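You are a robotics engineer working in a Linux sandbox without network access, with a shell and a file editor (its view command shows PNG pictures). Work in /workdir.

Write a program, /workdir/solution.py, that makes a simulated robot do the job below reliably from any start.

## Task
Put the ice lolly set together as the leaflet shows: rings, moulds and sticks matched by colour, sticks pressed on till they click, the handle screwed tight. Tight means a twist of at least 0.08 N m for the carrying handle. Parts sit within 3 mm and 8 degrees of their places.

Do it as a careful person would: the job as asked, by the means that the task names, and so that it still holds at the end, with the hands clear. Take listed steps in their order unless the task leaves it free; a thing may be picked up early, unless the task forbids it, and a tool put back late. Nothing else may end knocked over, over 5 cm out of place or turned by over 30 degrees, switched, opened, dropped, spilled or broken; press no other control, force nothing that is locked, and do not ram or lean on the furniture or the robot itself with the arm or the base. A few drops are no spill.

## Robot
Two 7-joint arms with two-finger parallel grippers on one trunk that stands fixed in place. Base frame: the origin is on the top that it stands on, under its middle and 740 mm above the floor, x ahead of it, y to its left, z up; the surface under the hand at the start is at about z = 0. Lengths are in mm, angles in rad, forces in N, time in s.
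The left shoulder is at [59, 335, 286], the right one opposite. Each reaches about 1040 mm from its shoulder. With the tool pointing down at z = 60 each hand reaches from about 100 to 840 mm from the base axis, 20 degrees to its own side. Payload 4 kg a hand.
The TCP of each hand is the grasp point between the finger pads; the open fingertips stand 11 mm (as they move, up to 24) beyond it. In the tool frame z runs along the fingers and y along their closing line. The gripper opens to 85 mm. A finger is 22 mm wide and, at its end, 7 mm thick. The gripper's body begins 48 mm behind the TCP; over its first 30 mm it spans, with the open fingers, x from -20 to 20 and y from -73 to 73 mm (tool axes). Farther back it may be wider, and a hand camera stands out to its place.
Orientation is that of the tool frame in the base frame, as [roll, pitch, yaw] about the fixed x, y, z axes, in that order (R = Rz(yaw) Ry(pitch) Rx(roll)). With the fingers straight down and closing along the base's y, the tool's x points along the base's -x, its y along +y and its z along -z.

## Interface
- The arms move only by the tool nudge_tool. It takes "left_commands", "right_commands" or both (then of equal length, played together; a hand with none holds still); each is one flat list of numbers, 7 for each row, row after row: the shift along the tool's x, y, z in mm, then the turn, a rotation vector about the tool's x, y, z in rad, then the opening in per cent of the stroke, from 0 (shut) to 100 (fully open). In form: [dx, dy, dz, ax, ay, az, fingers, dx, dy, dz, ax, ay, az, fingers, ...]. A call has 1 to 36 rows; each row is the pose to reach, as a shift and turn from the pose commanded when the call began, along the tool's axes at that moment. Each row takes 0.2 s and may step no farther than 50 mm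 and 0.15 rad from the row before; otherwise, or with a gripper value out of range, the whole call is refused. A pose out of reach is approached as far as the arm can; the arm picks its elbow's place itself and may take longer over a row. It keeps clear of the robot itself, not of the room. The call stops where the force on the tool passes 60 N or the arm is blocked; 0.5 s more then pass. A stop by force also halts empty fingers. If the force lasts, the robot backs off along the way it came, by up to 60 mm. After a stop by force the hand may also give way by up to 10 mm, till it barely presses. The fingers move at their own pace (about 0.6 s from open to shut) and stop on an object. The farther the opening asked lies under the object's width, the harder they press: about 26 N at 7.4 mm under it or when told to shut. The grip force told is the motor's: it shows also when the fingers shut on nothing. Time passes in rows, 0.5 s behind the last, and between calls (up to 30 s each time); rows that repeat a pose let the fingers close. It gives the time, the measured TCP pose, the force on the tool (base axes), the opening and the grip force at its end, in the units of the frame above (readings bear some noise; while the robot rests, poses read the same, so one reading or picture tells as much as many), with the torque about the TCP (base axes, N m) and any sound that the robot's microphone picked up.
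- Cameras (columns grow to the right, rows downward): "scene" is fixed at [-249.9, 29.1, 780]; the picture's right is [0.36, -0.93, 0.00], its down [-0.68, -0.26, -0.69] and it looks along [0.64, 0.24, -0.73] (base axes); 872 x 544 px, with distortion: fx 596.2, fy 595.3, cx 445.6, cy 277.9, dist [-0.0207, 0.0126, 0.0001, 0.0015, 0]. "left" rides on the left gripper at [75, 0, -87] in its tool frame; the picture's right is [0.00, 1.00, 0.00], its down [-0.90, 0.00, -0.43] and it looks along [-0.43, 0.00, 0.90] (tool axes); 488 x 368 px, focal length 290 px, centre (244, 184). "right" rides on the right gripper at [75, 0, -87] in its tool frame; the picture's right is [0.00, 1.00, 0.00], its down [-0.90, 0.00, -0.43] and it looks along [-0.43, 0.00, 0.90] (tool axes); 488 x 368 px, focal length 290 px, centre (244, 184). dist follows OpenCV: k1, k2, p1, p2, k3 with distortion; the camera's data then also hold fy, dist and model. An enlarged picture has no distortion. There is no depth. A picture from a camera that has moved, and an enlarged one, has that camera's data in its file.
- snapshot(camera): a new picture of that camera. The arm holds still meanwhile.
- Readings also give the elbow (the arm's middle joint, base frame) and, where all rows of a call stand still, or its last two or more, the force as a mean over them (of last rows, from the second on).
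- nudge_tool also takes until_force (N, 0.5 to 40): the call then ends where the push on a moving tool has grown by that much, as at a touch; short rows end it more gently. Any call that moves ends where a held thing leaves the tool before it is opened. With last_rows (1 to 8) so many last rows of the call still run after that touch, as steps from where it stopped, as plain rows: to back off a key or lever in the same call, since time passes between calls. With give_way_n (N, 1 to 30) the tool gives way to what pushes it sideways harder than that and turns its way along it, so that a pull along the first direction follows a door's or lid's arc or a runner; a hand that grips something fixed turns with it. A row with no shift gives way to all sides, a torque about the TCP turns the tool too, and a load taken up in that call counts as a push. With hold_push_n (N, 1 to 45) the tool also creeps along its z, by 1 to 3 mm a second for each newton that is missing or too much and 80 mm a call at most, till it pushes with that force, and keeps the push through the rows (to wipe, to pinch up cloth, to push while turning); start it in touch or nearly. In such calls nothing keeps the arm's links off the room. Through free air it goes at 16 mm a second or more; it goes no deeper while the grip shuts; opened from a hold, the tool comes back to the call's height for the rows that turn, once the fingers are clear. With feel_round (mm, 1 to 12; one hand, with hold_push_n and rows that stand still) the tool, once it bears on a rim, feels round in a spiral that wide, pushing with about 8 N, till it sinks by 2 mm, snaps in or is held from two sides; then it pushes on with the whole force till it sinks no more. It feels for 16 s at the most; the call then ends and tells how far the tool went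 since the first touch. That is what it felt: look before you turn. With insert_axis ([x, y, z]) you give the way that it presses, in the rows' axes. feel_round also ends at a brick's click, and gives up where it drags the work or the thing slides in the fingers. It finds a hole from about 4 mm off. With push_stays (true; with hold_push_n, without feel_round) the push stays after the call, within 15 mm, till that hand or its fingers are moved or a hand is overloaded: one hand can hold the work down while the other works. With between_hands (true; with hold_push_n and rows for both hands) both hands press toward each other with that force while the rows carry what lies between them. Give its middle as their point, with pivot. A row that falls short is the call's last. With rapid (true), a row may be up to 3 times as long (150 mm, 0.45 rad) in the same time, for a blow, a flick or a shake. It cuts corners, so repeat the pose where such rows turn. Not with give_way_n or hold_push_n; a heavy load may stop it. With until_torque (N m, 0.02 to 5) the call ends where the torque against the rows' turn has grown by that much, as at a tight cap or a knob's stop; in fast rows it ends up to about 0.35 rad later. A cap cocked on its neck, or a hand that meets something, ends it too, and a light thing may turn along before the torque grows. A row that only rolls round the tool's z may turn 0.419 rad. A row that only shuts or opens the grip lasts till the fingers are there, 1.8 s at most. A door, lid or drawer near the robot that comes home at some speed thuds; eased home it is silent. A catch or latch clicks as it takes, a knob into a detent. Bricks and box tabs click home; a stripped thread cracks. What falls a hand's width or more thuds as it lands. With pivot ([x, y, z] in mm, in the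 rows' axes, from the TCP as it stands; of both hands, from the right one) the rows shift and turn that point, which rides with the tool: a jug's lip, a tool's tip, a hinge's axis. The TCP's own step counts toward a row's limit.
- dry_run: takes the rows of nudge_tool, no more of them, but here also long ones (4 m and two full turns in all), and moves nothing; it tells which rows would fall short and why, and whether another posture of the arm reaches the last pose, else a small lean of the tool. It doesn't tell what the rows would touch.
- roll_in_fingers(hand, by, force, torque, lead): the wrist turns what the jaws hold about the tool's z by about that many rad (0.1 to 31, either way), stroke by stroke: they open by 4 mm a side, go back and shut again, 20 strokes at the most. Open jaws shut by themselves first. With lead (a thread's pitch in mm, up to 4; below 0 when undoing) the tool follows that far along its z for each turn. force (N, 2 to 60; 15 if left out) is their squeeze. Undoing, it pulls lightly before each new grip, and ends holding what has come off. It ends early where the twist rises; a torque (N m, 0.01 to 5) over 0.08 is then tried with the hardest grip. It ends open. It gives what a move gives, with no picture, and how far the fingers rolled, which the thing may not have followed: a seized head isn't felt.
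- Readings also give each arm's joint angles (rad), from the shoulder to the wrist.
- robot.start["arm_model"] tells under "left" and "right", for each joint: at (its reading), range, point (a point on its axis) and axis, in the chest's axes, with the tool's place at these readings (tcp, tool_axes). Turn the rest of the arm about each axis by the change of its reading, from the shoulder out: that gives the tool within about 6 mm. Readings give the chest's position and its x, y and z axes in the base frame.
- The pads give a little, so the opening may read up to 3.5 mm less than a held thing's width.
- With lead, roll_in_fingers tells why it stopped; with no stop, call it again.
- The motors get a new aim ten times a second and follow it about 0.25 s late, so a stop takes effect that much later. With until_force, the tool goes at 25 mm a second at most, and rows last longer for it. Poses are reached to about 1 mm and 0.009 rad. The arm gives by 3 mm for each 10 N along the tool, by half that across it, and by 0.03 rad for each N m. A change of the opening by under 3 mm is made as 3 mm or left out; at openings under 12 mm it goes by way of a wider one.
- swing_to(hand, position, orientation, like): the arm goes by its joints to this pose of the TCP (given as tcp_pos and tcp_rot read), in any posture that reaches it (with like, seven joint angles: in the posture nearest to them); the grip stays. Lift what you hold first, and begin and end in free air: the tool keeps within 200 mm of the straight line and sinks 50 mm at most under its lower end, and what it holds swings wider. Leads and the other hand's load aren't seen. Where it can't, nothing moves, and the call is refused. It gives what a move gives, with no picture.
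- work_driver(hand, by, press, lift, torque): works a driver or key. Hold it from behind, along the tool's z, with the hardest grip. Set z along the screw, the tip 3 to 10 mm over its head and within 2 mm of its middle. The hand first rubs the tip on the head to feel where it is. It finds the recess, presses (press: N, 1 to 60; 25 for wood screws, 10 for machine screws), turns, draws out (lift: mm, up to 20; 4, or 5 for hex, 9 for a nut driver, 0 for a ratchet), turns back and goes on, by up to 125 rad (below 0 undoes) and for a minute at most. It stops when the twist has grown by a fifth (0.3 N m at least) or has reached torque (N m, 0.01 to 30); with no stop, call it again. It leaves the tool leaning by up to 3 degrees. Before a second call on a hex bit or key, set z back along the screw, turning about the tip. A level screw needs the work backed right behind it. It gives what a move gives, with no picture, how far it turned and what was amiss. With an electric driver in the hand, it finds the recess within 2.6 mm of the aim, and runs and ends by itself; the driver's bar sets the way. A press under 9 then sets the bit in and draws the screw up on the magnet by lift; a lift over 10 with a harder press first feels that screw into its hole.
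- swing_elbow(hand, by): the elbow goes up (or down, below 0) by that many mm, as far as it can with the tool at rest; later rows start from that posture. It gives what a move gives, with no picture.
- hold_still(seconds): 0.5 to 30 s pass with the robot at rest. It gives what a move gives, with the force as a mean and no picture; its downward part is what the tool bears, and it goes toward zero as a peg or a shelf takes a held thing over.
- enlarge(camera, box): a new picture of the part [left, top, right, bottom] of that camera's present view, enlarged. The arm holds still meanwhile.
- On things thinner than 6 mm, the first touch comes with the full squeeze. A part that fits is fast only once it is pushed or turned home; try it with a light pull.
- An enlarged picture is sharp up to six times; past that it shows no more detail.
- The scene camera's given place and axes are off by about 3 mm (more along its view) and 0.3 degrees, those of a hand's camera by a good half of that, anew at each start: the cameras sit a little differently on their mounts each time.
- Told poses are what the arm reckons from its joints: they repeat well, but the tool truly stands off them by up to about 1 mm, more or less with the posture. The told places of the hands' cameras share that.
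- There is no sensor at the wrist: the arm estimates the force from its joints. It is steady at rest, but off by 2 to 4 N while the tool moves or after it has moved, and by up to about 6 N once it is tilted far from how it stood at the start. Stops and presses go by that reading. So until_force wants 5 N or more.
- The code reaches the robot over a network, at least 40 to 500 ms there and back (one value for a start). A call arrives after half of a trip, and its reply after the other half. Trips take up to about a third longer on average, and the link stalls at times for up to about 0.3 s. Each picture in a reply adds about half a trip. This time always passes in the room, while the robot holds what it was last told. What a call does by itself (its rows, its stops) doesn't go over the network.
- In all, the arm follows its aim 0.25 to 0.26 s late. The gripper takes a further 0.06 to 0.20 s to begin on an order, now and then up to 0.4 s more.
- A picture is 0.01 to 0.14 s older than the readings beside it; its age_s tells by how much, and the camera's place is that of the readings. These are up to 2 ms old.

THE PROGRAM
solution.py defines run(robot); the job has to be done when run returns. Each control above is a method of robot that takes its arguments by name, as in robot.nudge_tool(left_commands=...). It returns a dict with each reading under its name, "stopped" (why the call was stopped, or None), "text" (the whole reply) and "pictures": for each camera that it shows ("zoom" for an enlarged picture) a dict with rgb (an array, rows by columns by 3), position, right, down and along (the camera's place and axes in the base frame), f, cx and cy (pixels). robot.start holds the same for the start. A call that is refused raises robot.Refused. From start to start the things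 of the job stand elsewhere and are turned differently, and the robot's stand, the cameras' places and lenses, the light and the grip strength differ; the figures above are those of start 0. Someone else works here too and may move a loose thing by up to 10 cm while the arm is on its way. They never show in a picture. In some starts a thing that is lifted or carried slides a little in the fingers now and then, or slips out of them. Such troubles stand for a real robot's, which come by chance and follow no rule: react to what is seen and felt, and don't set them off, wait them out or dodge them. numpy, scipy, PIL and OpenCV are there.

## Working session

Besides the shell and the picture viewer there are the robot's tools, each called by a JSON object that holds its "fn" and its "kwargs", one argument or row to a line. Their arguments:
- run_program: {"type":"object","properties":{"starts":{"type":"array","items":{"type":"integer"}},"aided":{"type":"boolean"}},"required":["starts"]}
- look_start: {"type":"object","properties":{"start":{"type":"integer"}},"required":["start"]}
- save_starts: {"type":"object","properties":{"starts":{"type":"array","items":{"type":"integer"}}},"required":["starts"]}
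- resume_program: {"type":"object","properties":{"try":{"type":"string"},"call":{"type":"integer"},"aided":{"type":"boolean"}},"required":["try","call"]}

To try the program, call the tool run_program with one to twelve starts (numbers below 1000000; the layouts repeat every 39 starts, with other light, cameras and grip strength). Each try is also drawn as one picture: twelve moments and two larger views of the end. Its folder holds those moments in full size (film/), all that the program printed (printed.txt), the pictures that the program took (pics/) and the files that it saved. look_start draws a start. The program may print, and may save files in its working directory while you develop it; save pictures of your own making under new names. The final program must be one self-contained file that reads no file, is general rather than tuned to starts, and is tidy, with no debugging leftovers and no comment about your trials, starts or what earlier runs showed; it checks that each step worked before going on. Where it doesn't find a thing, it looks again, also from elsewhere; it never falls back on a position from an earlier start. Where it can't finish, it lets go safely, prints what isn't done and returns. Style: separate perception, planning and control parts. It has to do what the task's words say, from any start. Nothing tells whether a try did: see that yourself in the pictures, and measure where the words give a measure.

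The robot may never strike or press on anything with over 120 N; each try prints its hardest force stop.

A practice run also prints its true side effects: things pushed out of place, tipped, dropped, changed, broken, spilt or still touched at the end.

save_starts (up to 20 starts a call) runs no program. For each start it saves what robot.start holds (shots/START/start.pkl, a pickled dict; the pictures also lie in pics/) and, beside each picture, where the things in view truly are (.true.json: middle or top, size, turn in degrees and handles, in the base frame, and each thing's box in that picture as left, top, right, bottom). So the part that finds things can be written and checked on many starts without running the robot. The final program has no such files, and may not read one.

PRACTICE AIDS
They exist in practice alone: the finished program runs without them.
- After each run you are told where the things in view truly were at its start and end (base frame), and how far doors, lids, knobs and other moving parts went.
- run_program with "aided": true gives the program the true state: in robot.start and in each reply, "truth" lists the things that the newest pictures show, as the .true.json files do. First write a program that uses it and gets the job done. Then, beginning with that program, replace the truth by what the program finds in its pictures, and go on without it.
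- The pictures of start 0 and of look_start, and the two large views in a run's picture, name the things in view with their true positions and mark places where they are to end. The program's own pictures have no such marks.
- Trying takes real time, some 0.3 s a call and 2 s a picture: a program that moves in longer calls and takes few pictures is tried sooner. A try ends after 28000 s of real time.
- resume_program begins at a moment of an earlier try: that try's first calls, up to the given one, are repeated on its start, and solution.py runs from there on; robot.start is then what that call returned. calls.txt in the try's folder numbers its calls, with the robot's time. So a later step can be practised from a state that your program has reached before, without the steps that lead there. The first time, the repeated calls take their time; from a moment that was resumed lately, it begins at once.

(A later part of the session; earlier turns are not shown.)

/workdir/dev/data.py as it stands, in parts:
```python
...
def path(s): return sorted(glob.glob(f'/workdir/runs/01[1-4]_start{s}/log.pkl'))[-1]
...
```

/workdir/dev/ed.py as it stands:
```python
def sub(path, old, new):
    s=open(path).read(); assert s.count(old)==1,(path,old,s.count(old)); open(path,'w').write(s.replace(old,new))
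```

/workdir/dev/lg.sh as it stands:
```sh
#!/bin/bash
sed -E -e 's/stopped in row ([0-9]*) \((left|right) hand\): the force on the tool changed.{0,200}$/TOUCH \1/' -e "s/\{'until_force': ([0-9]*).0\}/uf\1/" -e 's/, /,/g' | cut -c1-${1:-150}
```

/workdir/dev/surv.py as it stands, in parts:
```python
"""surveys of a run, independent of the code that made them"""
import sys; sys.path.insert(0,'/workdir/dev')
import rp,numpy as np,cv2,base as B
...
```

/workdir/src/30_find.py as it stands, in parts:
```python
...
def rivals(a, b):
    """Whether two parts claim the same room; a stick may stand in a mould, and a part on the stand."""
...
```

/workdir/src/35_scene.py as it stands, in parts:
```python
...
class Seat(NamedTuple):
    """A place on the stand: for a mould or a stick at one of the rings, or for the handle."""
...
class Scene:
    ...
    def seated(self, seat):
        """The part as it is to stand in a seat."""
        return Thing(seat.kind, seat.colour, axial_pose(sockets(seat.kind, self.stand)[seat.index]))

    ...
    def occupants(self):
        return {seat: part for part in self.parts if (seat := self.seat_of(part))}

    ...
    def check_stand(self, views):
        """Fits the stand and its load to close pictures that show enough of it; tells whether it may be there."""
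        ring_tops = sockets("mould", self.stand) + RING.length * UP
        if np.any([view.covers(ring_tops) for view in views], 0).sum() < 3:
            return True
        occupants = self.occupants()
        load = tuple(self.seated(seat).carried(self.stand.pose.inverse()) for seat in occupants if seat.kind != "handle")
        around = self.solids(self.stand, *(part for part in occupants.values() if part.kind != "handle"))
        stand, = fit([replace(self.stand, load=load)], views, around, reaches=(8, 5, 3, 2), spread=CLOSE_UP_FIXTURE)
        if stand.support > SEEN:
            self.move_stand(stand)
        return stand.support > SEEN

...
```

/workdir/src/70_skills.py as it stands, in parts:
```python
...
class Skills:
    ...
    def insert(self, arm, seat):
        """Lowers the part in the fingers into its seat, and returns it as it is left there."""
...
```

View /workdir/runs/025_start58/film.png

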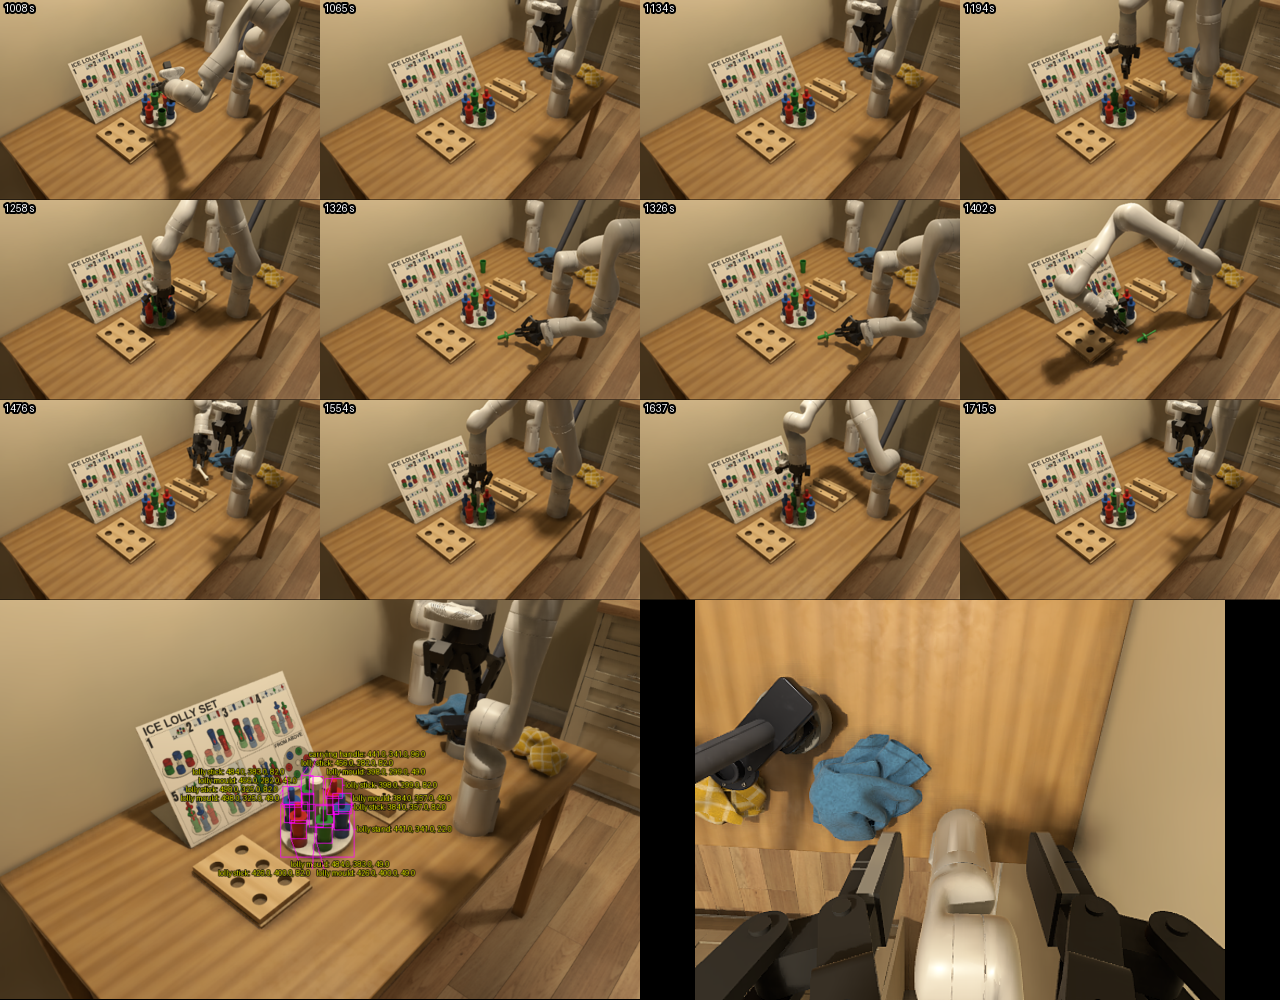

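```bash
cd /workdir; export OMP_NUM_THREADS=1 OPENBLAS_NUM_THREADS=1; python3 dev/surv.py 025_start58:0; awk '/^PLAN 1389/,/^PLAN 1443/' runs/025_start58/log.txt | grep -v " swing \|shows" | dev/lg.sh 150
```

```text
start58 0/1 True 14 blue mould[498. 322.  56.] e8 s0.75 H e1.5 s0.94
PLAN 1389s (1s) green stick [322. 501.  24.] tilt112 left slant-75 w15 open35 -> ('stick',4) cost 4.8+1.7
   #170 1392s nudge l [427.8,397.0,194.4] F [1.4,-1.1,0.9] Mz -0.01 w 35.2
  part green stick (0.0s) sup 0.88 moved [ 2.9 -1.1  0. ] err [ 1.4 -0.1  0.7]
   #174 1405s nudge l [394.6,523.4,61.9] F [1.3,-1.5,0.2] Mz -0.12 w 35.2 uf12
  part green stick (0.1s) sup 0.91 moved [-0.1  0.1 -0.8] err [ 1.3  0.  -0.1]
   #177 1408s nudge l [370.1,515.6,25.8] F [1.2,-2.1,0.9] Mz 0.04 w 35.2 uf12
   #178 1409s nudge l [370.2,515.6,26.0] F [1.2,-2.2,1.5] Mz 0.04 w 16.8
   #179 1412s nudge l [370.4,515.8,80.6] F [1.7,-1.9,0.0] Mz -0.12 w 16.8 uf
   #180 1413s nudge l [370.6,515.9,136.2] F [1.2,-2.1,1.2] Mz -0.12 w 16.8
  held (0.0s) sup 0.92 foot [83.2 -0.5 43. ] moved [ 0.8 -0.  -0.1] axis [-0.966  0.001 -0.259] err [0.1 0.  1.3]
 onward (0s) green stick [322. 501.  24.] tilt112 left slant75 w15 open35 -> ('stick',4) cost 0.0+1.7
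   #182 REFUSED swing_to it found no way there; nothing moved
  held (0.6s) sup 0.87 foot [75.6 -0.  44.2] moved [-7.6  0.4  1.2] axis [-0.954 -0.007 -0.3  ] err [-0.3 -0.4 -0.1]
   #187 1425s nudge l [416.1,416.0,237.8] F [2.1,-2.2,-0.4] Mz 0.03 w 16.3
Trouble: the green stick has slid in the fingers
 onward (0s) green stick [322. 501.  24.] tilt112 left slant73 w15 open35 -> ('stick',4) cost 0.0+1.3
  held (0.8s) sup 0.84 foot [75.4 -0.6 43.9] moved [-0.2 -0.6 -0.2] axis [-0.954 -0.    -0.299] err [-0.5  0.9 -0.3]
  stand True [441.9 340.7   1.5] -135.1 sup 0.91 err [ 0.9 -0.3  1.5]
   #190 1431s nudge l [417.2,415.7,142.7] F [1.7,0.1,-0.6] Mz -0.06 w 16.3 uf12
  held (0.8s) sup 0.7 foot [75.1 -0.5 43.7] moved [-0.3  0.1 -0.2] axis [-0.955 -0.007 -0.296] err [-1.5  0.5 -0.5]
  stand True [439.9 341.8  -0.8] -135.3 sup 0.83 err [-1.1  0.8 -0.8]
   #192 1434s nudge l [417.2,415.8,141.1] F [2.1,-0.3,-0.5] Mz -0.12 w 16.3
   #193 1434s nudge l [414.5,417.0,141.2] F [2.4,-0.7,-0.7] Mz -0.12 w 16.3
   #194 1440s nudge l [415.8,416.3,118.4] F [2.3,-2.5,1.0] Mz 0.01 w 16.3 uf heard: snap TOUCH 23
   #195 1441s nudge l [414.6,417.5,117.3] F [2.2,-1.5,-0.7] Mz -0.11 w 35.2
   #196 1443s nudge l [361.1,508.4,150.4] F [1.9,-0.1,-1.6] Mz -0.22 w 35.2
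  stand True [440.9 340.2  -1.1] -135.2 sup 0.85 err [-0.1 -0.8 -1.1]
  part green stick (0.5s) sup 0.0 moved [ 0.9 -1.8 -0.3] err [ 0.  -1.8 -0.9]
PLAN 1443s (1s) handle [189. 148.  17.] tilt91 right slant-60 w31 open51 -> ('handle',0) cost 4.0+1.1
```

```bash
cd /workdir; cat > /tmp/e7.py <<'EOF'
import sys; sys.path.insert(0,'/workdir/dev')
from ed import sub
F,S,P,A,K,J=('src/30_find.py','src/35_scene.py','src/54_plan.py','src/60_arm.py','src/70_skills.py','src/80_job.py')
sub(S,'''        occupants = self.occupants()
        under_sticks = [Seat("mould", seat.index) for seat in occupants if seat.kind == "stick"]
        self.parts += [self.seated(seat) for seat in under_sticks if seat not in occupants]
        self.fastened &= set(occupants)
''','''        for seat in self.occupants():
            if seat.kind == "stick":              # it stands on a mould, which it may hide
                mould = self.seated(Seat("mould", seat.index))
                self.parts = [mould, *(part for part in self.parts if part.kind != "mould" or not rivals(part, mould))]
        self.fastened &= set(self.occupants())
''')
EOF
python3 /tmp/e7.py; export OMP_NUM_THREADS=1 OPENBLAS_NUM_THREADS=1; python3 dev/build.py dev/debug.py; python3 dev/surv.py 025_start58:0; rm -rf /tmp/src_026; cp -r src /tmp/src_026
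```

```text
start58 0/1 True 13 H e1.5 s0.94
```

{"fn": "run_program", "kwargs": {
  "starts": [48,75,79,81,85,86,115,88],
  "aided": true
}}

```text
start 48: the program ran to its end; ended at 1713 s after 844 calls; force stops 0; side effects: none; picture: runs/026_start48/film.png
truly, at the start (base frame, mm): lolly stand middle [347.0, 301.0, 22.0], turned -117.0 degrees; lolly mould middle [494.0, 395.0, 47.0], turned -135.0 degrees; lolly mould middle [458.0, 580.0, 17.0], turned 11.0 degrees; lolly mould middle [549.0, 229.0, 17.0], turned 159.0 degrees; lolly mould middle [445.0, 445.0, 47.0], turned -135.0 degrees; lolly mould middle [643.0, 329.0, 22.0], turned -180.0 degrees; lolly mould middle [545.0, 446.0, 47.0], turned -135.0 degrees; lolly stick middle [125.0, 115.0, 31.0], turned -11.0 degrees; lolly stick middle [225.0, 2.0, 31.0], turned -167.0 degrees; lolly stick middle [251.0, 152.0, 59.0], turned -135.0 degrees; lolly stick middle [462.0, -46.0, 18.0], turned -22.0 degrees; lolly stick middle [202.0, 201.0, 59.0], turned -135.0 degrees; lolly stick middle [202.0, 102.0, 59.0], turned -135.0 degrees; carrying handle middle [145.0, 32.0, 18.0], turned 157.0 degrees; mould board middle [520.0, 421.0, 12.0], turned -135.0 degrees; stick board middle [202.0, 102.0, 30.0], turned -135.0 degrees
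truly, at the end (base frame, mm): lolly stand middle [347.0, 300.0, 22.0], turned -117.0 degrees; lolly mould middle [374.0, 353.0, 49.0], turned -106.0 degrees; lolly mould middle [378.0, 249.0, 49.0], turned 71.0 degrees; lolly mould middle [287.0, 298.0, 49.0], turned 153.0 degrees; lolly mould middle [319.0, 246.0, 49.0], turned -45.0 degrees; lolly mould middle [314.0, 351.0, 49.0], turned 30.0 degrees; lolly mould middle [406.0, 303.0, 49.0], turned -180.0 degrees; lolly stick middle [374.0, 353.0, 82.0], turned 3.0 degrees; lolly stick middle [314.0, 351.0, 82.0], turned -116.0 degrees; lolly stick middle [287.0, 298.0, 82.0], turned 135.0 degrees; lolly stick middle [319.0, 246.0, 82.0], turned 93.0 degrees; lolly stick middle [378.0, 249.0, 82.0], turned -121.0 degrees; lolly stick middle [406.0, 303.0, 82.0], turned -120.0 degrees; carrying handle middle [347.0, 300.0, 96.0], turned 21.0 degrees

start 75: the program ran to its end; ended at 2549 s after 1148 calls; force stops 0; side effects: none; picture: runs/026_start75/film.png
truly, at the start (base frame, mm): lolly stand middle [362.0, 222.0, 22.0], turned -130.0 degrees; lolly mould middle [459.0, 360.0, 47.0], turned -135.0 degrees; lolly mould middle [392.0, 478.0, 39.0], turned 93.0 degrees; lolly mould middle [508.0, 310.0, 47.0], turned -135.0 degrees; lolly mould middle [409.0, 409.0, 47.0], turned -135.0 degrees; lolly mould middle [559.0, 361.0, 47.0], turned -135.0 degrees; lolly mould middle [510.0, 411.0, 47.0], turned -135.0 degrees; lolly stick middle [117.0, 117.0, 59.0], turned -135.0 degrees; lolly stick middle [216.0, 18.0, 59.0], turned -135.0 degrees; lolly stick middle [267.0, 174.0, 23.0], turned 47.0 degrees; lolly stick middle [265.0, 67.0, 59.0], turned -135.0 degrees; lolly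 stick middle [182.0, 286.0, 23.0], turned 19.0 degrees; lolly stick middle [166.0, 67.0, 59.0], turned -135.0 degrees; carrying handle middle [99.0, 50.0, 22.0], turned 147.0 degrees; lolly leaflet middle [481.0, -17.0, 133.0], turned -134.0 degrees; stick board middle [166.0, 67.0, 30.0], turned -135.0 degrees
truly, at the end (base frame, mm): lolly stand middle [363.0, 222.0, 22.0], turned -131.0 degrees; lolly mould middle [325.0, 176.0, 49.0], turned 165.0 degrees; lolly mould middle [343.0, 278.0, 49.0], turned 82.0 degrees; lolly mould middle [423.0, 212.0, 49.0], turned -128.0 degrees; lolly mould middle [402.0, 267.0, 49.0], turned -151.0 degrees; lolly mould middle [384.0, 166.0, 49.0], turned 164.0 degrees; lolly mould middle [305.0, 232.0, 49.0], turned 74.0 degrees; lolly stick middle [402.0, 267.0, 82.0], turned -121.0 degrees; lolly stick middle [384.0, 166.0, 82.0], turned 179.0 degrees; lolly stick middle [305.0, 232.0, 82.0], turned 61.0 degrees; lolly stick middle [325.0, 176.0, 82.0], turned -120.0 degrees; lolly stick middle [343.0, 278.0, 82.0], turned 84.0 degrees; lolly stick middle [423.0, 212.0, 82.0], turned -36.0 degrees; carrying handle middle [363.0, 222.0, 96.0], turned -53.0 degrees

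start 79: the program ran to its end; ended at 1439 s after 582 calls; force stops 0; side effects: none; picture: runs/026_start79/film.png
truly, at the start (base frame, mm): lolly stand middle [352.0, 355.0, 22.0], turned -135.0 degrees; lolly mould middle [482.0, 472.0, 47.0], turned -131.0 degrees; lolly mould middle [476.0, 572.0, 47.0], turned -131.0 degrees; lolly mould middle [536.0, 426.0, 47.0], turned -131.0 degrees; lolly mould middle [429.0, 517.0, 47.0], turned -131.0 degrees; lolly mould middle [582.0, 481.0, 47.0], turned -131.0 degrees; lolly mould middle [529.0, 526.0, 47.0], turned -131.0 degrees; lolly stick middle [152.0, 223.0, 59.0], turned -135.0 degrees; lolly stick middle [279.0, 95.0, 57.0], turned -138.0 degrees; lolly stick middle [251.0, 223.0, 59.0], turned -135.0 degrees; lolly stick middle [346.0, 192.0, 23.0], turned 103.0 degrees; lolly stick middle [228.0, 350.0, 23.0], turned -26.0 degrees; lolly stick middle [202.0, 173.0, 59.0], turned -135.0 degrees; carrying handle middle [108.0, 93.0, 18.0], turned 168.0 degrees; mould board middle [506.0, 499.0, 12.0], turned -131.0 degrees; lolly leaflet middle [612.0, 188.0, 133.0], turned -139.0 degrees
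truly, at the end (base frame, mm): lolly stand middle [353.0, 356.0, 22.0], turned -135.0 degrees; lolly mould middle [310.0, 313.0, 49.0], turned 139.0 degrees; lolly mould middle [368.0, 298.0, 49.0], turned -132.0 degrees; lolly mould middle [411.0, 340.0, 49.0], turned -161.0 degrees; lolly mould middle [395.0, 398.0, 49.0], turned -160.0 degrees; lolly mould middle [338.0, 414.0, 49.0], turned 169.0 degrees; lolly mould middle [295.0, 371.0, 49.0], turned -161.0 degrees; lolly stick middle [310.0, 313.0, 82.0], turned 150.0 degrees; lolly stick middle [368.0, 298.0, 82.0], turned -128.0 degrees; lolly stick middle [411.0, 340.0, 82.0], turned -120.0 degrees; lolly stick middle [395.0, 398.0, 82.0], turned 87.0 degrees; lolly stick middle [338.0, 414.0, 82.0], turned -115.0 degrees; lolly stick middle [295.0, 371.0, 82.0], turned -90.0 degrees; carrying handle middle [353.0, 356.0, 96.0], turned -86.0 degrees

start 81: the program ran to its end; ended at 957 s after 513 calls; force stops 0; side effects: none; picture: runs/026_start81/film.png
truly, at the start (base frame, mm): lolly stand middle [258.0, 84.0, 22.0], turned 7.0 degrees; lolly mould middle [320.0, 279.0, 47.0], turned -90.0 degrees; lolly mould middle [250.0, 351.0, 47.0], turned -90.0 degrees; lolly mould middle [390.0, 279.0, 47.0], turned -90.0 degrees; lolly mould middle [189.0, 298.0, 39.0], turned 176.0 degrees; lolly mould middle [390.0, 351.0, 47.0], turned -90.0 degrees; lolly mould middle [320.0, 351.0, 47.0], turned -90.0 degrees; lolly stick middle [250.0, -135.0, 59.0], turned -90.0 degrees; lolly stick middle [387.0, -158.0, 58.0], turned -108.0 degrees; lolly stick middle [320.0, -65.0, 59.0], turned -90.0 degrees; lolly stick middle [390.0, -65.0, 59.0], turned -90.0 degrees; lolly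 stick middle [145.0, -12.0, 23.0], turned -112.0 degrees; lolly stick middle [320.0, -135.0, 59.0], turned -90.0 degrees; carrying handle middle [361.0, -319.0, 14.0], turned 10.0 degrees; stick board middle [320.0, -135.0, 30.0], turned -90.0 degrees; mould board middle [320.0, 315.0, 12.0], turned -90.0 degrees
truly, at the end (base frame, mm): lolly stand middle [258.0, 86.0, 22.0], turned 8.0 degrees; lolly mould middle [317.0, 95.0, 49.0], turned -134.0 degrees; lolly mould middle [235.0, 31.0, 49.0], turned -44.0 degrees; lolly mould middle [221.0, 134.0, 49.0], turned -165.0 degrees; lolly mould middle [198.0, 77.0, 49.0], turned -149.0 degrees; lolly mould middle [280.0, 141.0, 49.0], turned -89.0 degrees; lolly mould middle [294.0, 38.0, 49.0], turned -179.0 degrees; lolly stick middle [198.0, 77.0, 82.0], turned -90.0 degrees; lolly stick middle [280.0, 141.0, 82.0], turned -96.0 degrees; lolly stick middle [221.0, 134.0, 82.0], turned -89.0 degrees; lolly stick middle [317.0, 95.0, 82.0], turned -59.0 degrees; lolly stick middle [235.0, 31.0, 82.0], turned 79.0 degrees; lolly stick middle [294.0, 38.0, 82.0], turned -59.0 degrees; carrying handle middle [258.0, 86.0, 96.0], turned 80.0 degrees; stick board middle [320.0, -135.0, 30.0], turned -90.0 degrees

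start 85: the program ran to its end; ended at 968 s after 507 calls; force stops 0; side effects: none; picture: runs/026_start85/film.png
truly, at the start (base frame, mm): lolly stand middle [358.0, 299.0, 22.0], turned -134.0 degrees; lolly mould middle [494.0, 395.0, 47.0], turned -135.0 degrees; lolly mould middle [496.0, 496.0, 47.0], turned -135.0 degrees; lolly mould middle [544.0, 346.0, 47.0], turned -135.0 degrees; lolly mould middle [409.0, 539.0, 17.0], turned -133.0 degrees; lolly mould middle [595.0, 397.0, 47.0], turned -135.0 degrees; lolly mould middle [545.0, 446.0, 47.0], turned -135.0 degrees; lolly stick middle [152.0, 152.0, 59.0], turned -135.0 degrees; lolly stick middle [244.0, -18.0, 31.0], turned -76.0 degrees; lolly stick middle [251.0, 152.0, 59.0], turned -135.0 degrees; lolly stick middle [301.0, 102.0, 59.0], turned -135.0 degrees; lolly stick middle [121.0, 246.0, 18.0], turned 111.0 degrees; lolly stick middle [202.0, 102.0, 59.0], turned -135.0 degrees; carrying handle middle [134.0, -16.0, 18.0], turned -165.0 degrees; lolly leaflet middle [560.0, 83.0, 133.0], turned -136.0 degrees; mould board middle [520.0, 421.0, 12.0], turned -135.0 degrees
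truly, at the end (base frame, mm): lolly stand middle [358.0, 299.0, 22.0], turned -134.0 degrees; lolly mould middle [316.0, 256.0, 49.0], turned 166.0 degrees; lolly mould middle [374.0, 242.0, 49.0], turned 166.0 degrees; lolly mould middle [415.0, 284.0, 49.0], turned -166.0 degrees; lolly mould middle [399.0, 343.0, 49.0], turned 9.0 degrees; lolly mould middle [341.0, 357.0, 49.0], turned 120.0 degrees; lolly mould middle [300.0, 314.0, 49.0], turned -180.0 degrees; lolly stick middle [399.0, 343.0, 82.0], turned -151.0 degrees; lolly stick middle [341.0, 357.0, 82.0], turned -45.0 degrees; lolly stick middle [300.0, 314.0, 82.0], turned -105.0 degrees; lolly stick middle [316.0, 256.0, 82.0], turned -150.0 degrees; lolly stick middle [374.0, 242.0, 82.0], turned -102.0 degrees; lolly stick middle [415.0, 284.0, 82.0], turned -120.0 degrees; carrying handle middle [358.0, 299.0, 96.0], turned -125.0 degrees

start 86: the program ran to its end; ended at 1400 s after 658 calls; force stops 0; side effects: none; picture: runs/026_start86/film.png
truly, at the start (base frame, mm): lolly stand middle [387.0, 320.0, 22.0], turned -135.0 degrees; lolly mould middle [530.0, 431.0, 47.0], turned -135.0 degrees; lolly mould middle [531.0, 531.0, 47.0], turned -135.0 degrees; lolly mould middle [579.0, 381.0, 47.0], turned -135.0 degrees; lolly mould middle [385.0, 514.0, 17.0], turned -119.0 degrees; lolly mould middle [630.0, 432.0, 47.0], turned -135.0 degrees; lolly mould middle [581.0, 482.0, 47.0], turned -135.0 degrees; lolly stick middle [169.0, 170.0, 57.0], turned 48.0 degrees; lolly stick middle [248.0, 31.0, 31.0], turned -51.0 degrees; lolly stick middle [317.0, 237.0, 17.0], turned 73.0 degrees; lolly stick middle [445.0, 106.0, 23.0], turned -22.0 degrees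; lolly stick middle [282.0, 329.0, 23.0], turned -48.0 degrees; lolly stick middle [201.0, 90.0, 31.0], turned -86.0 degrees; carrying handle middle [179.0, 1.0, 13.0], turned -134.0 degrees; lolly leaflet middle [591.0, 88.0, 133.0], turned -137.0 degrees; stick board middle [237.0, 138.0, 30.0], turned -135.0 degrees
truly, at the end (base frame, mm): lolly stand middle [388.0, 320.0, 22.0], turned -134.0 degrees; lolly mould middle [347.0, 277.0, 49.0], turned -120.0 degrees; lolly mould middle [405.0, 263.0, 49.0], turned 172.0 degrees; lolly mould middle [447.0, 306.0, 49.0], turned -180.0 degrees; lolly mould middle [430.0, 364.0, 49.0], turned -135.0 degrees; lolly mould middle [371.0, 378.0, 49.0], turned 166.0 degrees; lolly mould middle [330.0, 336.0, 49.0], turned -150.0 degrees; lolly stick middle [347.0, 277.0, 82.0], turned 166.0 degrees; lolly stick middle [405.0, 263.0, 82.0], turned -78.0 degrees; lolly stick middle [447.0, 306.0, 82.0], turned 124.0 degrees; lolly stick middle [430.0, 364.0, 82.0], turned -38.0 degrees; lolly stick middle [371.0, 378.0, 82.0], turned -86.0 degrees; lolly stick middle [330.0, 336.0, 82.0], turned -11.0 degrees; carrying handle middle [388.0, 320.0, 96.0], turned -6.0 degrees

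start 115: the program ran to its end; ended at 1199 s after 565 calls; force stops 0; side effects: none; picture: runs/026_start115/film.png
truly, at the start (base frame, mm): lolly stand middle [361.0, 275.0, 22.0], turned -140.0 degrees; lolly mould middle [494.0, 395.0, 47.0], turned -135.0 degrees; lolly mould middle [496.0, 496.0, 47.0], turned -135.0 degrees; lolly mould middle [544.0, 346.0, 47.0], turned -135.0 degrees; lolly mould middle [422.0, 511.0, 39.0], turned 104.0 degrees; lolly mould middle [595.0, 397.0, 47.0], turned -135.0 degrees; lolly mould middle [545.0, 446.0, 47.0], turned -135.0 degrees; lolly stick middle [152.0, 152.0, 59.0], turned -135.0 degrees; lolly stick middle [251.0, 53.0, 59.0], turned -135.0 degrees; lolly stick middle [251.0, 152.0, 59.0], turned -135.0 degrees; lolly stick middle [452.0, 175.0, 23.0], turned 140.0 degrees; lolly stick middle [174.0, 284.0, 23.0], turned -144.0 degrees; lolly stick middle [202.0, 102.0, 59.0], turned -135.0 degrees; carrying handle middle [155.0, 56.0, 74.0], turned -135.0 degrees; lolly leaflet middle [543.0, 86.0, 133.0], turned -131.0 degrees; stick board middle [202.0, 102.0, 30.0], turned -135.0 degrees
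truly, at the end (base frame, mm): lolly stand middle [362.0, 274.0, 22.0], turned -139.0 degrees; lolly mould middle [316.0, 235.0, 49.0], turned -135.0 degrees; lolly mould middle [372.0, 216.0, 49.0], turned -165.0 degrees; lolly mould middle [418.0, 254.0, 49.0], turned -119.0 degrees; lolly mould middle [408.0, 314.0, 49.0], turned 51.0 degrees; lolly mould middle [351.0, 333.0, 49.0], turned 180.0 degrees; lolly mould middle [306.0, 294.0, 49.0], turned 149.0 degrees; lolly stick middle [316.0, 235.0, 82.0], turned -135.0 degrees; lolly stick middle [372.0, 216.0, 82.0], turned -166.0 degrees; lolly stick middle [306.0, 294.0, 82.0], turned -136.0 degrees; lolly stick middle [408.0, 314.0, 82.0], turned -163.0 degrees; lolly stick middle [351.0, 333.0, 82.0], turned -131.0 degrees; lolly stick middle [418.0, 254.0, 82.0], turned -120.0 degrees; carrying handle middle [362.0, 274.0, 96.0], turned -90.0 degrees

start 88: the program ran to its end; ended at 1105 s after 579 calls; force stops 0; side effects: none; picture: runs/026_start88/film.png
truly, at the start (base frame, mm): lolly stand middle [352.0, 355.0, 22.0], turned -135.0 degrees; lolly mould middle [494.0, 466.0, 47.0], turned -135.0 degrees; lolly mould middle [496.0, 566.0, 47.0], turned -135.0 degrees; lolly mould middle [544.0, 416.0, 47.0], turned -135.0 degrees; lolly mould middle [445.0, 515.0, 47.0], turned -135.0 degrees; lolly mould middle [595.0, 467.0, 47.0], turned -135.0 degrees; lolly mould middle [545.0, 517.0, 47.0], turned -135.0 degrees; lolly stick middle [152.0, 223.0, 59.0], turned -135.0 degrees; lolly stick middle [251.0, 124.0, 59.0], turned -135.0 degrees; lolly stick middle [301.0, 208.0, 57.0], turned 20.0 degrees; lolly stick middle [397.0, 205.0, 23.0], turned 52.0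 degrees; lolly stick middle [249.0, 340.0, 23.0], turned 41.0 degrees; lolly stick middle [202.0, 173.0, 59.0], turned -135.0 degrees; carrying handle middle [128.0, 113.0, 17.0], turned -113.0 degrees; mould board middle [520.0, 491.0, 12.0], turned -135.0 degrees; lolly leaflet middle [573.0, 135.0, 133.0], turned -135.0 degrees
truly, at the end (base frame, mm): lolly stand middle [354.0, 355.0, 22.0], turned -136.0 degrees; lolly mould middle [398.0, 397.0, 49.0], turned -150.0 degrees; lolly mould middle [370.0, 296.0, 49.0], turned -136.0 degrees; lolly mould middle [412.0, 339.0, 49.0], turned -165.0 degrees; lolly mould middle [312.0, 312.0, 49.0], turned -152.0 degrees; lolly mould middle [340.0, 412.0, 49.0], turned -166.0 degrees; lolly mould middle [297.0, 371.0, 49.0], turned 148.0 degrees; lolly stick middle [312.0, 312.0, 82.0], turned 163.0 degrees; lolly stick middle [370.0, 296.0, 82.0], turned -135.0 degrees; lolly stick middle [412.0, 339.0, 82.0], turned 16.0 degrees; lolly stick middle [398.0, 397.0, 82.0], turned 115.0 degrees; lolly stick middle [340.0, 412.0, 82.0], turned 101.0 degrees; lolly stick middle [297.0, 371.0, 82.0], turned -91.0 degrees; carrying handle middle [354.0, 355.0, 96.0], turned -54.0 degrees
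```

```bash
cd /workdir; cat > dev/sm.sh <<'EOF'
#!/bin/bash
# summary of troubles
for r in "$@"; do echo "== $r"; grep -E '^(SURVEY|SHOVE|Trouble|END|Not|The set|[A-Za-z]*Error)' runs/$r/log.txt | sed -e "s/'[a-z ]* 0.00',* *//g" -e 's/ [0-9]*MB//' | dev/lg.sh 130 | uniq -c | sed 's/^ *1 //'; done
EOF
dev/sm.sh $(cd runs; ls -d 026*)
```

```text
== 026_start115
SURVEY 79s (56s) True 13 seated 0 []
Trouble: the green stick has slid in the fingers
Trouble: the green stick isn't where it was put
SURVEY 842s (46s) True 13 seated 11 []
The set is put together.
END 1198s cpu 201s
== 026_start48
SURVEY 71s (56s) True 13 seated 0 []
Trouble: the handle doesn't go into its place
SURVEY 1133s (34s) True 13 seated 12 []
Trouble: the handle doesn't go into its place
SURVEY 1441s (84s) True 13 seated 12 []
The set is put together.
END 1712s cpu 345s
== 026_start75
SURVEY 74s (54s) True 13 seated 0 []
Trouble: the blue mould has slid in the fingers
Trouble: the blue mould doesn't go into its place
Trouble: the blue mould has slid in the fingers
SURVEY 549s (53s) True 13 seated 5 []
Trouble: the blue stick doesn't go into its place
Trouble: no place for the part in the fingers
SURVEY 975s (33s) True 12 seated 8 []
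Trouble: no place for the part in the fingers
Trouble: the blue stick slipped out of the fingers
SURVEY 1118s (65s) True 13 seated 8 []
Trouble: no clear way for the arm
Trouble: the blue stick doesn't go into its place
Trouble: the hand was stopped: TOUCH 4
SURVEY 1405s (55s) True 12 seated 8 []
Trouble: the blue stick isn't where it was put
SURVEY 1563s (52s) True 13 seated 8 []
Trouble: the handle slipped out of the fingers
SURVEY 2072s (54s) True 13 seated 12 []
Trouble: the handle isn't where it was
SURVEY 2232s (56s) True 13 seated 12 []
The set is put together.
END 2549s cpu 744s
== 026_start79
SURVEY 89s (54s) True 13 seated 0 []
Trouble: the handle isn't where it was
SURVEY 1061s (37s) True 13 seated 12 []
The set is put together.
END 1439s cpu 201s
== 026_start81
SURVEY 88s (54s) True 13 seated 0 []
The set is put together.
END 957s cpu 136s
== 026_start85
SURVEY 73s (56s) True 13 seated 0 []
The set is put together.
END 968s cpu 127s
== 026_start86
SURVEY 73s (56s) True 13 seated 0 []
Trouble: the blue stick has slid in the fingers
Trouble: the blue stick lies differently
Trouble: the blue stick slipped out of the fingers
SURVEY 1004s (36s) True 13 seated 11 []
The set is put together.
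END 1400s cpu 260s
== 026_start88
SURVEY 72s (55s) True 13 seated 0 []
Trouble: the red stick lies differently
The set is put together.
END 1105s cpu 163s
```

```bash
cd /workdir; awk '/^SURVEY 549/,/^SURVEY 1563/' runs/026_start75/log.txt | grep -v " swing \|shows" | awk '/^PLAN/{n++} n>=4' | dev/lg.sh 150 | head -150
```

```text
PLAN 698s (0s) blue stick [167.  67.  59.] tilt0 right slant0 w15 open35 -> ('stick',5) cost 0.1+0.5
   #361 700s nudge r [381.6,163.2,227.7] F [-0.5,-1.7,-1.6] Mz -0.14 w 34.8
  part blue stick (0.0s) sup 0.87 moved [-0.1 -0.   0. ] err [ 1.2 -0.2 -0.4]
   #365 706s nudge r [167.1,66.7,139.8] F [-1.3,-1.0,-1.0] Mz 0.27 w 34.8 uf12
  part blue stick (0.1s) sup 0.9 moved [ 0.2  0.1 -0. ] err [ 1.4 -0.1 -0.4]
   #368 709s nudge r [167.5,66.8,95.5] F [-1.3,0.0,-0.2] Mz 0.1 w 34.8 uf12
   #369 710s nudge r [167.4,66.8,96.1] F [-1.3,-0.1,-0.9] Mz 0.02 w 16.5
   #370 713s nudge r [167.0,67.1,151.4] F [-0.3,0.2,-2.8] Mz -0.11 w 16.0 uf
   #371 714s nudge r [167.3,66.9,206.6] F [-0.3,-1.0,-3.5] Mz -0.11 w 16.0
  held (0.6s) sup 0.71 foot [-7.  -0.  80.6] moved [-7.1  0.1 -4.5] axis [ 0.114  0.006 -0.993] err [ 2.9 -1.7  1.2]
 onward (0s) blue stick [167.  67.  59.] tilt0 right slant7 w15 open35 -> ('stick',5) cost 0.0+0.2
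  held (0.5s) sup 0.64 foot [-6.3  0.3 80.6] moved [0.7 0.4 0. ] axis [ 0.113  0.007 -0.994] err [ 0.6 -2.4  0.9]
  stand True [363.2 221.7  -1.4] 50.1 sup 0.88 err [ 1.2 -0.3 -1.4]
   #376 724s nudge r [422.3,207.3,136.0] F [-0.9,-1.5,-1.2] Mz 0.25 w 16.0 uf12
  held (0.9s) sup 0.53 foot [-5.9  0.3 80.5] moved [ 0.4 -0.  -0.1] axis [ 0.11   0.005 -0.994] err [ 1.2 -2.6  0.8]
  stand True [363.2 221.8  -1.1] 50.1 sup 0.87 err [ 1.2 -0.2 -1.1]
   #378 726s nudge r [422.3,207.3,136.1] F [-0.9,-1.4,-1.1] Mz 0.24 w 16.0
   #379 727s nudge r [422.3,207.3,136.1] F [-1.0,-1.4,-1.0] Mz 0.23 w 16.0
   #380 732s nudge r [422.8,207.3,117.8] F [-0.6,-1.3,0.3] Mz 0.03 w 16.0 uf TOUCH 25
   #381 734s nudge r [422.3,206.9,223.6] F [-1.0,-1.4,-1.8] Mz -0.16 w 16.0
  held (0.7s) sup 0.64 foot [-5.6  0.5 80.5] moved [ 0.3  0.2 -0.1] axis [ 0.108  0.005 -0.994] err [ 1.3 -1.8  1.5]
  stand True [363.4 222.1  -1.2] 50.1 sup 0.88 err [ 1.4  0.1 -1.2]
   #383 740s nudge r [422.7,207.6,135.4] F [-1.6,-1.0,-0.4] Mz 0.18 w 16.0 uf12
  held (0.6s) sup 0.53 foot [-5.3  0.6 80.4] moved [ 0.3  0.1 -0. ] axis [ 0.107  0.004 -0.994] err [ 0.6 -1.8  1.4]
  stand True [363.3 222.1  -1.1] 50.1 sup 0.87 err [ 1.3  0.1 -1.1]
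   #385 742s nudge r [422.7,207.6,135.9] F [-1.3,-0.9,-0.5] Mz 0.17 w 16.0
   #386 742s nudge r [422.7,207.7,136.9] F [-0.9,-0.8,-0.9] Mz 0.06 w 16.0
   #387 749s nudge r [424.4,208.3,117.8] F [-2.4,-1.2,1.6] Mz 0.03 w 16.0 {'until_force': 28} TOUCH 28
   #388 750s nudge r [423.8,207.2,123.3] F [-1.7,-1.0,-2.0] Mz 0.0 w 16.0
   #389 751s nudge r [425.2,207.3,122.9] F [-1.5,-1.1,-2.0] Mz 0.06 w 16.0
   #390 755s nudge r [425.0,208.3,117.9] F [-1.2,-2.5,1.1] Mz 0.17 w 16.0 {'until_force': 28} TOUCH 19
   #391 756s nudge r [424.9,208.1,123.7] F [-0.7,-2.5,-2.6] Mz -0.02 w 16.0
   #392 757s nudge r [424.6,209.2,122.9] F [-0.2,-2.6,-2.6] Mz 0.02 w 16.0
   #393 761s nudge r [424.7,208.8,117.9] F [-1.1,-1.9,-0.2] Mz 0.07 w 16.0 {'until_force': 28} TOUCH 18
   #394 762s nudge r [424.5,208.5,123.5] F [0.2,-0.8,-3.5] Mz -0.1 w 16.0
   #395 763s nudge r [423.2,208.7,123.0] F [0.7,-1.2,-2.8] Mz 0.02 w 16.0
   #396 767s nudge r [423.7,209.3,117.5] F [-0.5,-2.4,0.3] Mz 0.14 w 16.0 {'until_force': 28} TOUCH 19
   #397 768s nudge r [423.0,208.6,123.5] F [-0.5,-1.8,-2.8] Mz -0.03 w 16.0
   #398 769s nudge r [422.1,207.8,123.1] F [-0.3,-1.2,-2.4] Mz 0.02 w 16.0
   #399 774s nudge r [422.9,209.3,117.5] F [-1.0,-1.6,0.0] Mz 0.04 w 16.0 {'until_force': 28} TOUCH 19
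   #400 775s nudge r [421.6,208.3,123.2] F [-0.9,-1.6,-3.7] Mz -0.06 w 16.0
   #401 776s nudge r [422.7,207.3,123.2] F [-1.5,-1.1,-3.0] Mz -0.03 w 16.0
   #402 780s nudge r [422.7,207.9,117.5] F [-1.1,-1.9,0.8] Mz -0.03 w 16.0 {'until_force': 28} TOUCH 19
   #403 781s nudge r [422.3,207.6,123.4] F [-0.7,-1.8,-3.1] Mz -0.1 w 16.0
   #404 782s nudge r [423.5,207.4,123.2] F [-1.3,-2.0,-2.7] Mz -0.07 w 16.0
   #405 786s nudge r [424.5,207.7,117.6] F [-0.9,-2.7,1.0] Mz 0.14 w 16.0 {'until_force': 28} TOUCH 18
   #406 788s nudge r [423.6,206.4,223.6] F [-1.6,-2.5,-1.1] Mz 0.02 w 16.0
  held (0.8s) sup 0.72 foot [-4.7  1.  80.5] moved [0.5 0.4 0. ] axis [ 0.106  0.004 -0.994] err [ 1.  -0.6  1.6]
  stand True [363.5 222.4  -1.2] 50.2 sup 0.88 err [ 1.5  0.4 -1.2]
   #408 794s nudge r [423.2,207.9,135.6] F [-0.4,-1.0,-1.5] Mz 0.14 w 16.0 uf12
  held (0.6s) sup 0.58 foot [-4.9  0.8 80.2] moved [-0.1 -0.2 -0.3] axis [ 0.101  0.002 -0.995] err [ 1.5 -1.5  1.9]
  stand True [363.4 222.4  -1.1] 50.1 sup 0.87 err [ 1.4  0.4 -1.1]
   #410 796s nudge r [423.1,207.8,135.9] F [-0.4,-0.9,-1.5] Mz 0.15 w 16.0
   #411 796s nudge r [425.6,208.6,135.8] F [-1.1,-1.2,-1.2] Mz 0.04 w 16.0
   #412 802s nudge r [425.5,208.2,117.8] F [-0.8,-1.3,1.3] Mz -0.01 w 16.0 {'until_force': 28} TOUCH 26
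   #413 803s nudge r [425.2,207.6,122.8] F [0.0,-0.9,-1.7] Mz -0.11 w 16.0
   #414 804s nudge r [424.2,209.2,123.0] F [0.1,-2.1,-1.4] Mz -0.06 w 16.0
   #415 808s nudge r [425.3,209.1,117.6] F [-0.5,-0.8,0.3] Mz 0.06 w 16.0 {'until_force': 28} TOUCH 19
   #416 809s nudge r [424.9,208.6,122.6] F [-0.4,-0.5,-3.1] Mz -0.09 w 16.0
   #417 810s nudge r [423.0,210.2,122.6] F [-0.1,-0.4,-2.7] Mz -0.01 w 16.0
   #418 814s nudge r [423.9,209.3,117.4] F [-1.4,-1.5,1.2] Mz 0.02 w 16.0 {'until_force': 28} TOUCH 17
   #419 815s nudge r [423.8,208.8,123.1] F [-1.7,-1.8,-2.2] Mz -0.14 w 16.0
   #420 816s nudge r [421.6,209.1,123.1] F [-0.8,-1.6,-1.5] Mz -0.11 w 16.0
   #421 820s nudge r [423.0,208.8,117.7] F [-1.1,-1.3,0.0] Mz 0.01 w 16.0 {'until_force': 28} TOUCH 19
   #422 821s nudge r [422.1,208.3,122.6] F [-0.3,-2.3,-2.9] Mz -0.05 w 16.0
   #423 822s nudge r [420.7,207.5,122.8] F [-0.4,-1.8,-2.0] Mz -0.03 w 16.0
   #424 826s nudge r [423.2,209.2,117.5] F [-1.9,-1.4,-0.3] Mz 0.01 w 16.0 {'until_force': 28} TOUCH 20
   #425 827s nudge r [423.2,208.7,122.8] F [-1.1,-0.8,-3.1] Mz -0.15 w 16.0
   #426 828s nudge r [423.1,207.8,122.8] F [-0.6,-0.5,-2.7] Mz -0.11 w 16.0
   #427 832s nudge r [424.0,208.3,117.5] F [-1.2,-1.3,0.1] Mz -0.03 w 16.0 {'until_force': 28} TOUCH 19
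   #428 833s nudge r [423.0,207.1,122.8] F [-0.5,-0.7,-2.5] Mz -0.17 w 16.0
   #429 834s nudge r [423.9,205.5,122.3] F [-0.4,-0.7,-2.3] Mz -0.09 w 16.0
   #430 838s nudge r [425.1,206.2,122.2] F [-0.5,-1.8,-0.1] Mz -0.03 w 16.0 {'until_force': 28} TOUCH 16
   #431 839s nudge r [423.1,206.0,126.9] F [-0.5,-1.1,-2.4] Mz -0.15 w 16.0
   #432 840s nudge r [425.0,204.9,127.0] F [-1.4,-0.4,-1.7] Mz -0.07 w 16.0
   #433 844s nudge r [425.8,205.1,122.5] F [0.0,-2.8,1.0] Mz 0.0 w 16.0 {'until_force': 28} TOUCH 18
   #434 845s nudge r [424.2,206.2,127.4] F [-0.9,-1.3,-2.6] Mz -0.1 w 16.0
   #435 846s nudge r [426.6,205.6,126.8] F [-1.1,-0.7,-2.4] Mz -0.05 w 16.0
   #436 850s nudge r [429.6,206.1,122.5] F [-1.7,-2.3,-0.3] Mz -0.04 w 16.0 {'until_force': 28} TOUCH 20
   #437 851s nudge r [428.7,206.1,126.9] F [-0.3,-1.3,-3.0] Mz -0.03 w 16.0
   #438 852s nudge r [431.0,207.8,127.8] F [-1.2,-2.1,-2.0] Mz 0.03 w 16.0
   #439 856s nudge r [431.0,207.1,122.1] F [-0.8,-1.9,0.7] Mz 0.12 w 16.0 {'until_force': 28} TOUCH 19
   #440 858s nudge r [428.6,207.2,223.4] F [-0.2,-1.3,-1.9] Mz 0.02 w 16.0
   #441 859s nudge r [428.8,207.1,223.1] F [-0.2,-1.2,-1.5] Mz 0.03 w 16.0
Trouble: the blue stick doesn't go into its place
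 onward (0s) None
Trouble: no place for the part in the fingers
  held (0.6s) sup 0.6 foot [-5.1  0.3 79.7] moved [-0.3 -0.6 -0.5] axis [ 0.095  0.    -0.996] err [1.8 0.3 1.8]
  held (0.8s) sup 0.75 foot [-5.1  0.  79.6] moved [ 0.1 -0.2 -0.1] axis [ 0.093 -0.001 -0.996] err [1.2 0.5 1.8]
  held (0.7s) sup 0.74 foot [-4.5  1.1 79.9] moved [0.6 1.  0.2] axis [ 0.095  0.001 -0.995] err [ 1.6 -0.7  2.7]
  held (1.0s) sup 0.74 foot [-3.4  1.5 80.2] moved [1.  0.5 0.4] axis [ 0.095 -0.    -0.995] err [ 1.5 -0.2  1.9]
  held (0.5s) sup 0.75 foot [-2.4  0.4 80.5] moved [ 1.  -1.2  0.2] axis [ 0.095 -0.007 -0.995] err [ 1.  -0.3  1.1]
  held (0.5s) sup 0.71 foot [-3.1 -0.7 79.7] moved [-0.7 -1.  -0.7] axis [ 0.089 -0.007 -0.996] err [0.8 0.5 1.8]
  held (0.5s) sup 0.6 foot [-3.2 -1.  79.7] moved [-0.1 -0.3 -0.1] axis [ 0.092 -0.004 -0.996] err [0.8 0.2 2.7]
  held (0.4s) sup 0.76 foot [-2.2  0.  80. ] moved [0.9 1.  0.3] axis [ 0.094 -0.    -0.996] err [ 0.8 -0.1  2. ]
  held (0.4s) sup 0.76 foot [-2.3 -0.7 79.9] moved [-0.1 -0.7 -0.2] axis [ 0.094 -0.    -0.996] err [1.4 0.  2.7]
SURVEY 975s (33s) True 12 seated 8 ['green mould 0.00','red mould 0.00','blue mould 0.00','red mould 0.00','green mould 0.00','blue mould 0.00','red s
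 onward (0s) None
Trouble: no place for the part in the fingers
Trouble: the blue stick slipped out of the fingers
SURVEY 1118s (65s) True 13 seated 8 ['green mould 0.00','red mould 0.00','blue mould 0.00','red mould 0.00','green mould 0.00','blue mould 0.00','red 
PLAN 1118s (3s) blue stick [-23. -78.  20.] tilt82 left slant-75 w15 open35 -> ('stick',5) cost 1.3+2.3
   #535 1154s nudge l [205.4,493.2,437.3] F [0.6,-1.5,1.3] Mz -0.04 w 35.2
Trouble: no clear way for the arm
PLAN 1154s (11s) blue stick [-23. -78.  20.] tilt82 left slant-30 w15 open35 -> ('stick',5) cost 5.3+0.4
   #536 1178s nudge l [205.4,493.2,437.3] F [0.5,-1.5,1.4] Mz -0.05 w 35.2
  part blue stick (0.1s) sup 0.9 moved [1.  0.4 0.5] err [ 1.6 -0.4  0.1]
   #542 1189s nudge l [48.9,-109.9,55.4] F [0.5,-1.1,-1.0] Mz -0.11 w 35.2 uf12
  part blue stick (0.1s) sup 0.92 moved [-0.2  0.   0.1] err [ 1.4 -0.3  0.1]
   #545 1192s nudge l [16.2,-94.2,28.2] F [1.7,-1.3,0.0] Mz -0.23 w 35.2 uf12
   #546 1193s nudge l [16.3,-94.2,28.3] F [1.8,-1.2,0.2] Mz -0.23 w 16.5
   #547 1196s nudge l [16.0,-109.5,80.5] F [1.1,-0.2,-2.1] Mz -0.24 w 16.5 uf
   #548 1197s nudge l [16.4,-125.1,133.3] F [1.4,-0.9,-1.9] Mz -0.24 w 16.8
  held (1.0s) sup 0.0 foot [42.3 -0.1 80.1] moved [-0.  0. -0.] axis [-0.501  0.006 -0.865] err [-41.5  12.7  44.1]
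 onward (0s) blue stick [-23. -78.  20.] tilt82 left slant30 w15 open35 -> ('stick',5) cost 0.0+0.4
  held (0.9s) sup 0.0 foot [42.3 -0.1 80.1] moved [0. 0. 0.] axis [-0.501  0.006 -0.865] err [-19.1 -42.6 -36.3]
  stand True [363.4 223.1  -0. ] 50.6 sup 0.94 err [ 0.4  0.1 -0. ]
   #555 1216s nudge l [421.6,210.1,146.9] F [2.4,-1.9,-0.2] Mz 0.26 w 16.5 uf12
  held (0.9s) sup 0.0 foot [42.3 -0.1 80.1] moved [-0.  0. -0.] axis [-0.501  0.006 -0.865] err [-18.5 -42.4 -36.1]
  stand True [363.4 223.1   0.2] 50.8 sup 0.92 err [0.4 0.1 0.2]
   #557 1219s nudge l [421.5,210.3,147.9] F [2.7,-1.3,-0.2] Mz 0.16 w 16.5
   #558 1220s nudge l [421.5,210.3,147.8] F [2.7,-1.3,-0.2] Mz 0.16 w 16.5
   #559 1226s nudge l [421.9,210.4,109.3] F [0.0,-2.0,0.5] Mz 0.06 w 16.5 uf
   #560 1228s nudge l [421.6,210.0,235.3] F [1.3,-0.4,-1.7] Mz -0.07 w 16.5
  held (1.4s) sup 0.0 foot [42.3 -0.1 80.1] moved [-0.  0.  0.] axis [-0.501  0.006 -0.865] err [-19.6 -42.7 -35.7]
  stand True [363.4 222.9   0.4] 50.7 sup 0.93 err [ 0.4 -0.1  0.4]
   #562 1234s nudge l [421.6,210.2,147.2] F [2.5,-2.7,0.0] Mz 0.24 w 16.5 uf12
  held (1.5s) sup 0.0 foot [42.3 -0.1 80.1] moved [0. 0. 0.] axis [-0.501  0.006 -0.865] err [-18.6 -42.5 -36.8]
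  stand True [363.3 223.    0.3] 50.7 sup 0.93 err [ 0.3 -0.   0.3]
   #564 1237s nudge l [421.7,210.1,148.7] F [2.4,-1.9,-0.3] Mz 0.15 w 16.5
   #565 1238s nudge l [421.7,209.9,148.4] F [1.7,-2.5,0.0] Mz 0.13 w 16.5
   #566 1244s nudge l [422.5,210.3,108.8] F [0.7,-0.5,6.7] Mz 0.1 w 16.5 {'until_force': 28}
   #567 1246s nudge l [421.6,209.4,235.9] F [1.5,-1.6,-0.8] Mz 0.03 w 16.5
  held (1.3s) sup 0.0 foot [42.3 -0.1 80.1] moved [0. 0. 0.] axis [-0.501  0.006 -0.865] err [-18.2 -42.  -36.1]
  stand True [363.5 223.    0.4] 50.8 sup 0.94 err [ 0.5 -0.   0.4]
   #569 1252s nudge l [421.7,209.9,146.8] F [1.1,-0.4,-1.2] Mz 0.22 w 16.5 uf12
  held (1.5s) sup 0.0 foot [42.3 -0.1 80.1] moved [ 0.  0. -0.] axis [-0.501  0.006 -0.865] err [-19.4 -42.3 -36.2]
  stand True [363.4 223.1   0.2] 50.8 sup 0.93 err [0.4 0.1 0.2]
   #571 1255s nudge l [422.0,210.0,148.2] F [0.8,0.0,-1.9] Mz 0.12 w 16.5
   #572 1256s nudge l [424.8,210.7,147.8] F [1.8,0.6,-0.6] Mz 0.09 w 16.5
   #573 1262s nudge l [424.7,211.5,109.7] F [0.7,0.4,10.9] Mz 0.12 w 16.5 {'until_force': 28}
   #574 1264s nudge l [424.6,211.1,235.2] F [2.1,-1.6,-1.3] Mz 0.1 w 16.5
   #575 1265s nudge l [424.4,210.9,235.4] F [1.8,-1.4,-1.3] Mz 0.09 w 16.5
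Trouble: the blue stick doesn't go into its place
 onward (4s) blue stick [-23. -78.  20.] tilt82 left slant30 w15 open35 -> [380. 620.  18.] cost 0.0+1.3
  held (1.2s) sup 0.0 foot [42.3 -0.1 80.1] moved [0. 0. 0.] axis [-0.501  0.006 -0.865] err [ 41.6 -25.7  32.6]
   #579 1280s nudge l [354.7,648.7,87.7] F [0.7,0.9,-0.4] Mz -0.11 w 16.5 uf12 TOUCH 4
   #580 1282s nudge l [352.6,648.8,143.3] F [0.8,-1.7,-0.4] Mz 0.03 w 16.5
Trouble: the hand was stopped: TOUCH 4
  held (1.1s) sup 0.0 foot [42.3 -0.1 80.1] moved [-0. -0.  0.] axis [-0.501  0.006 -0.865] err [-32.9  45.7 -11.9]
```

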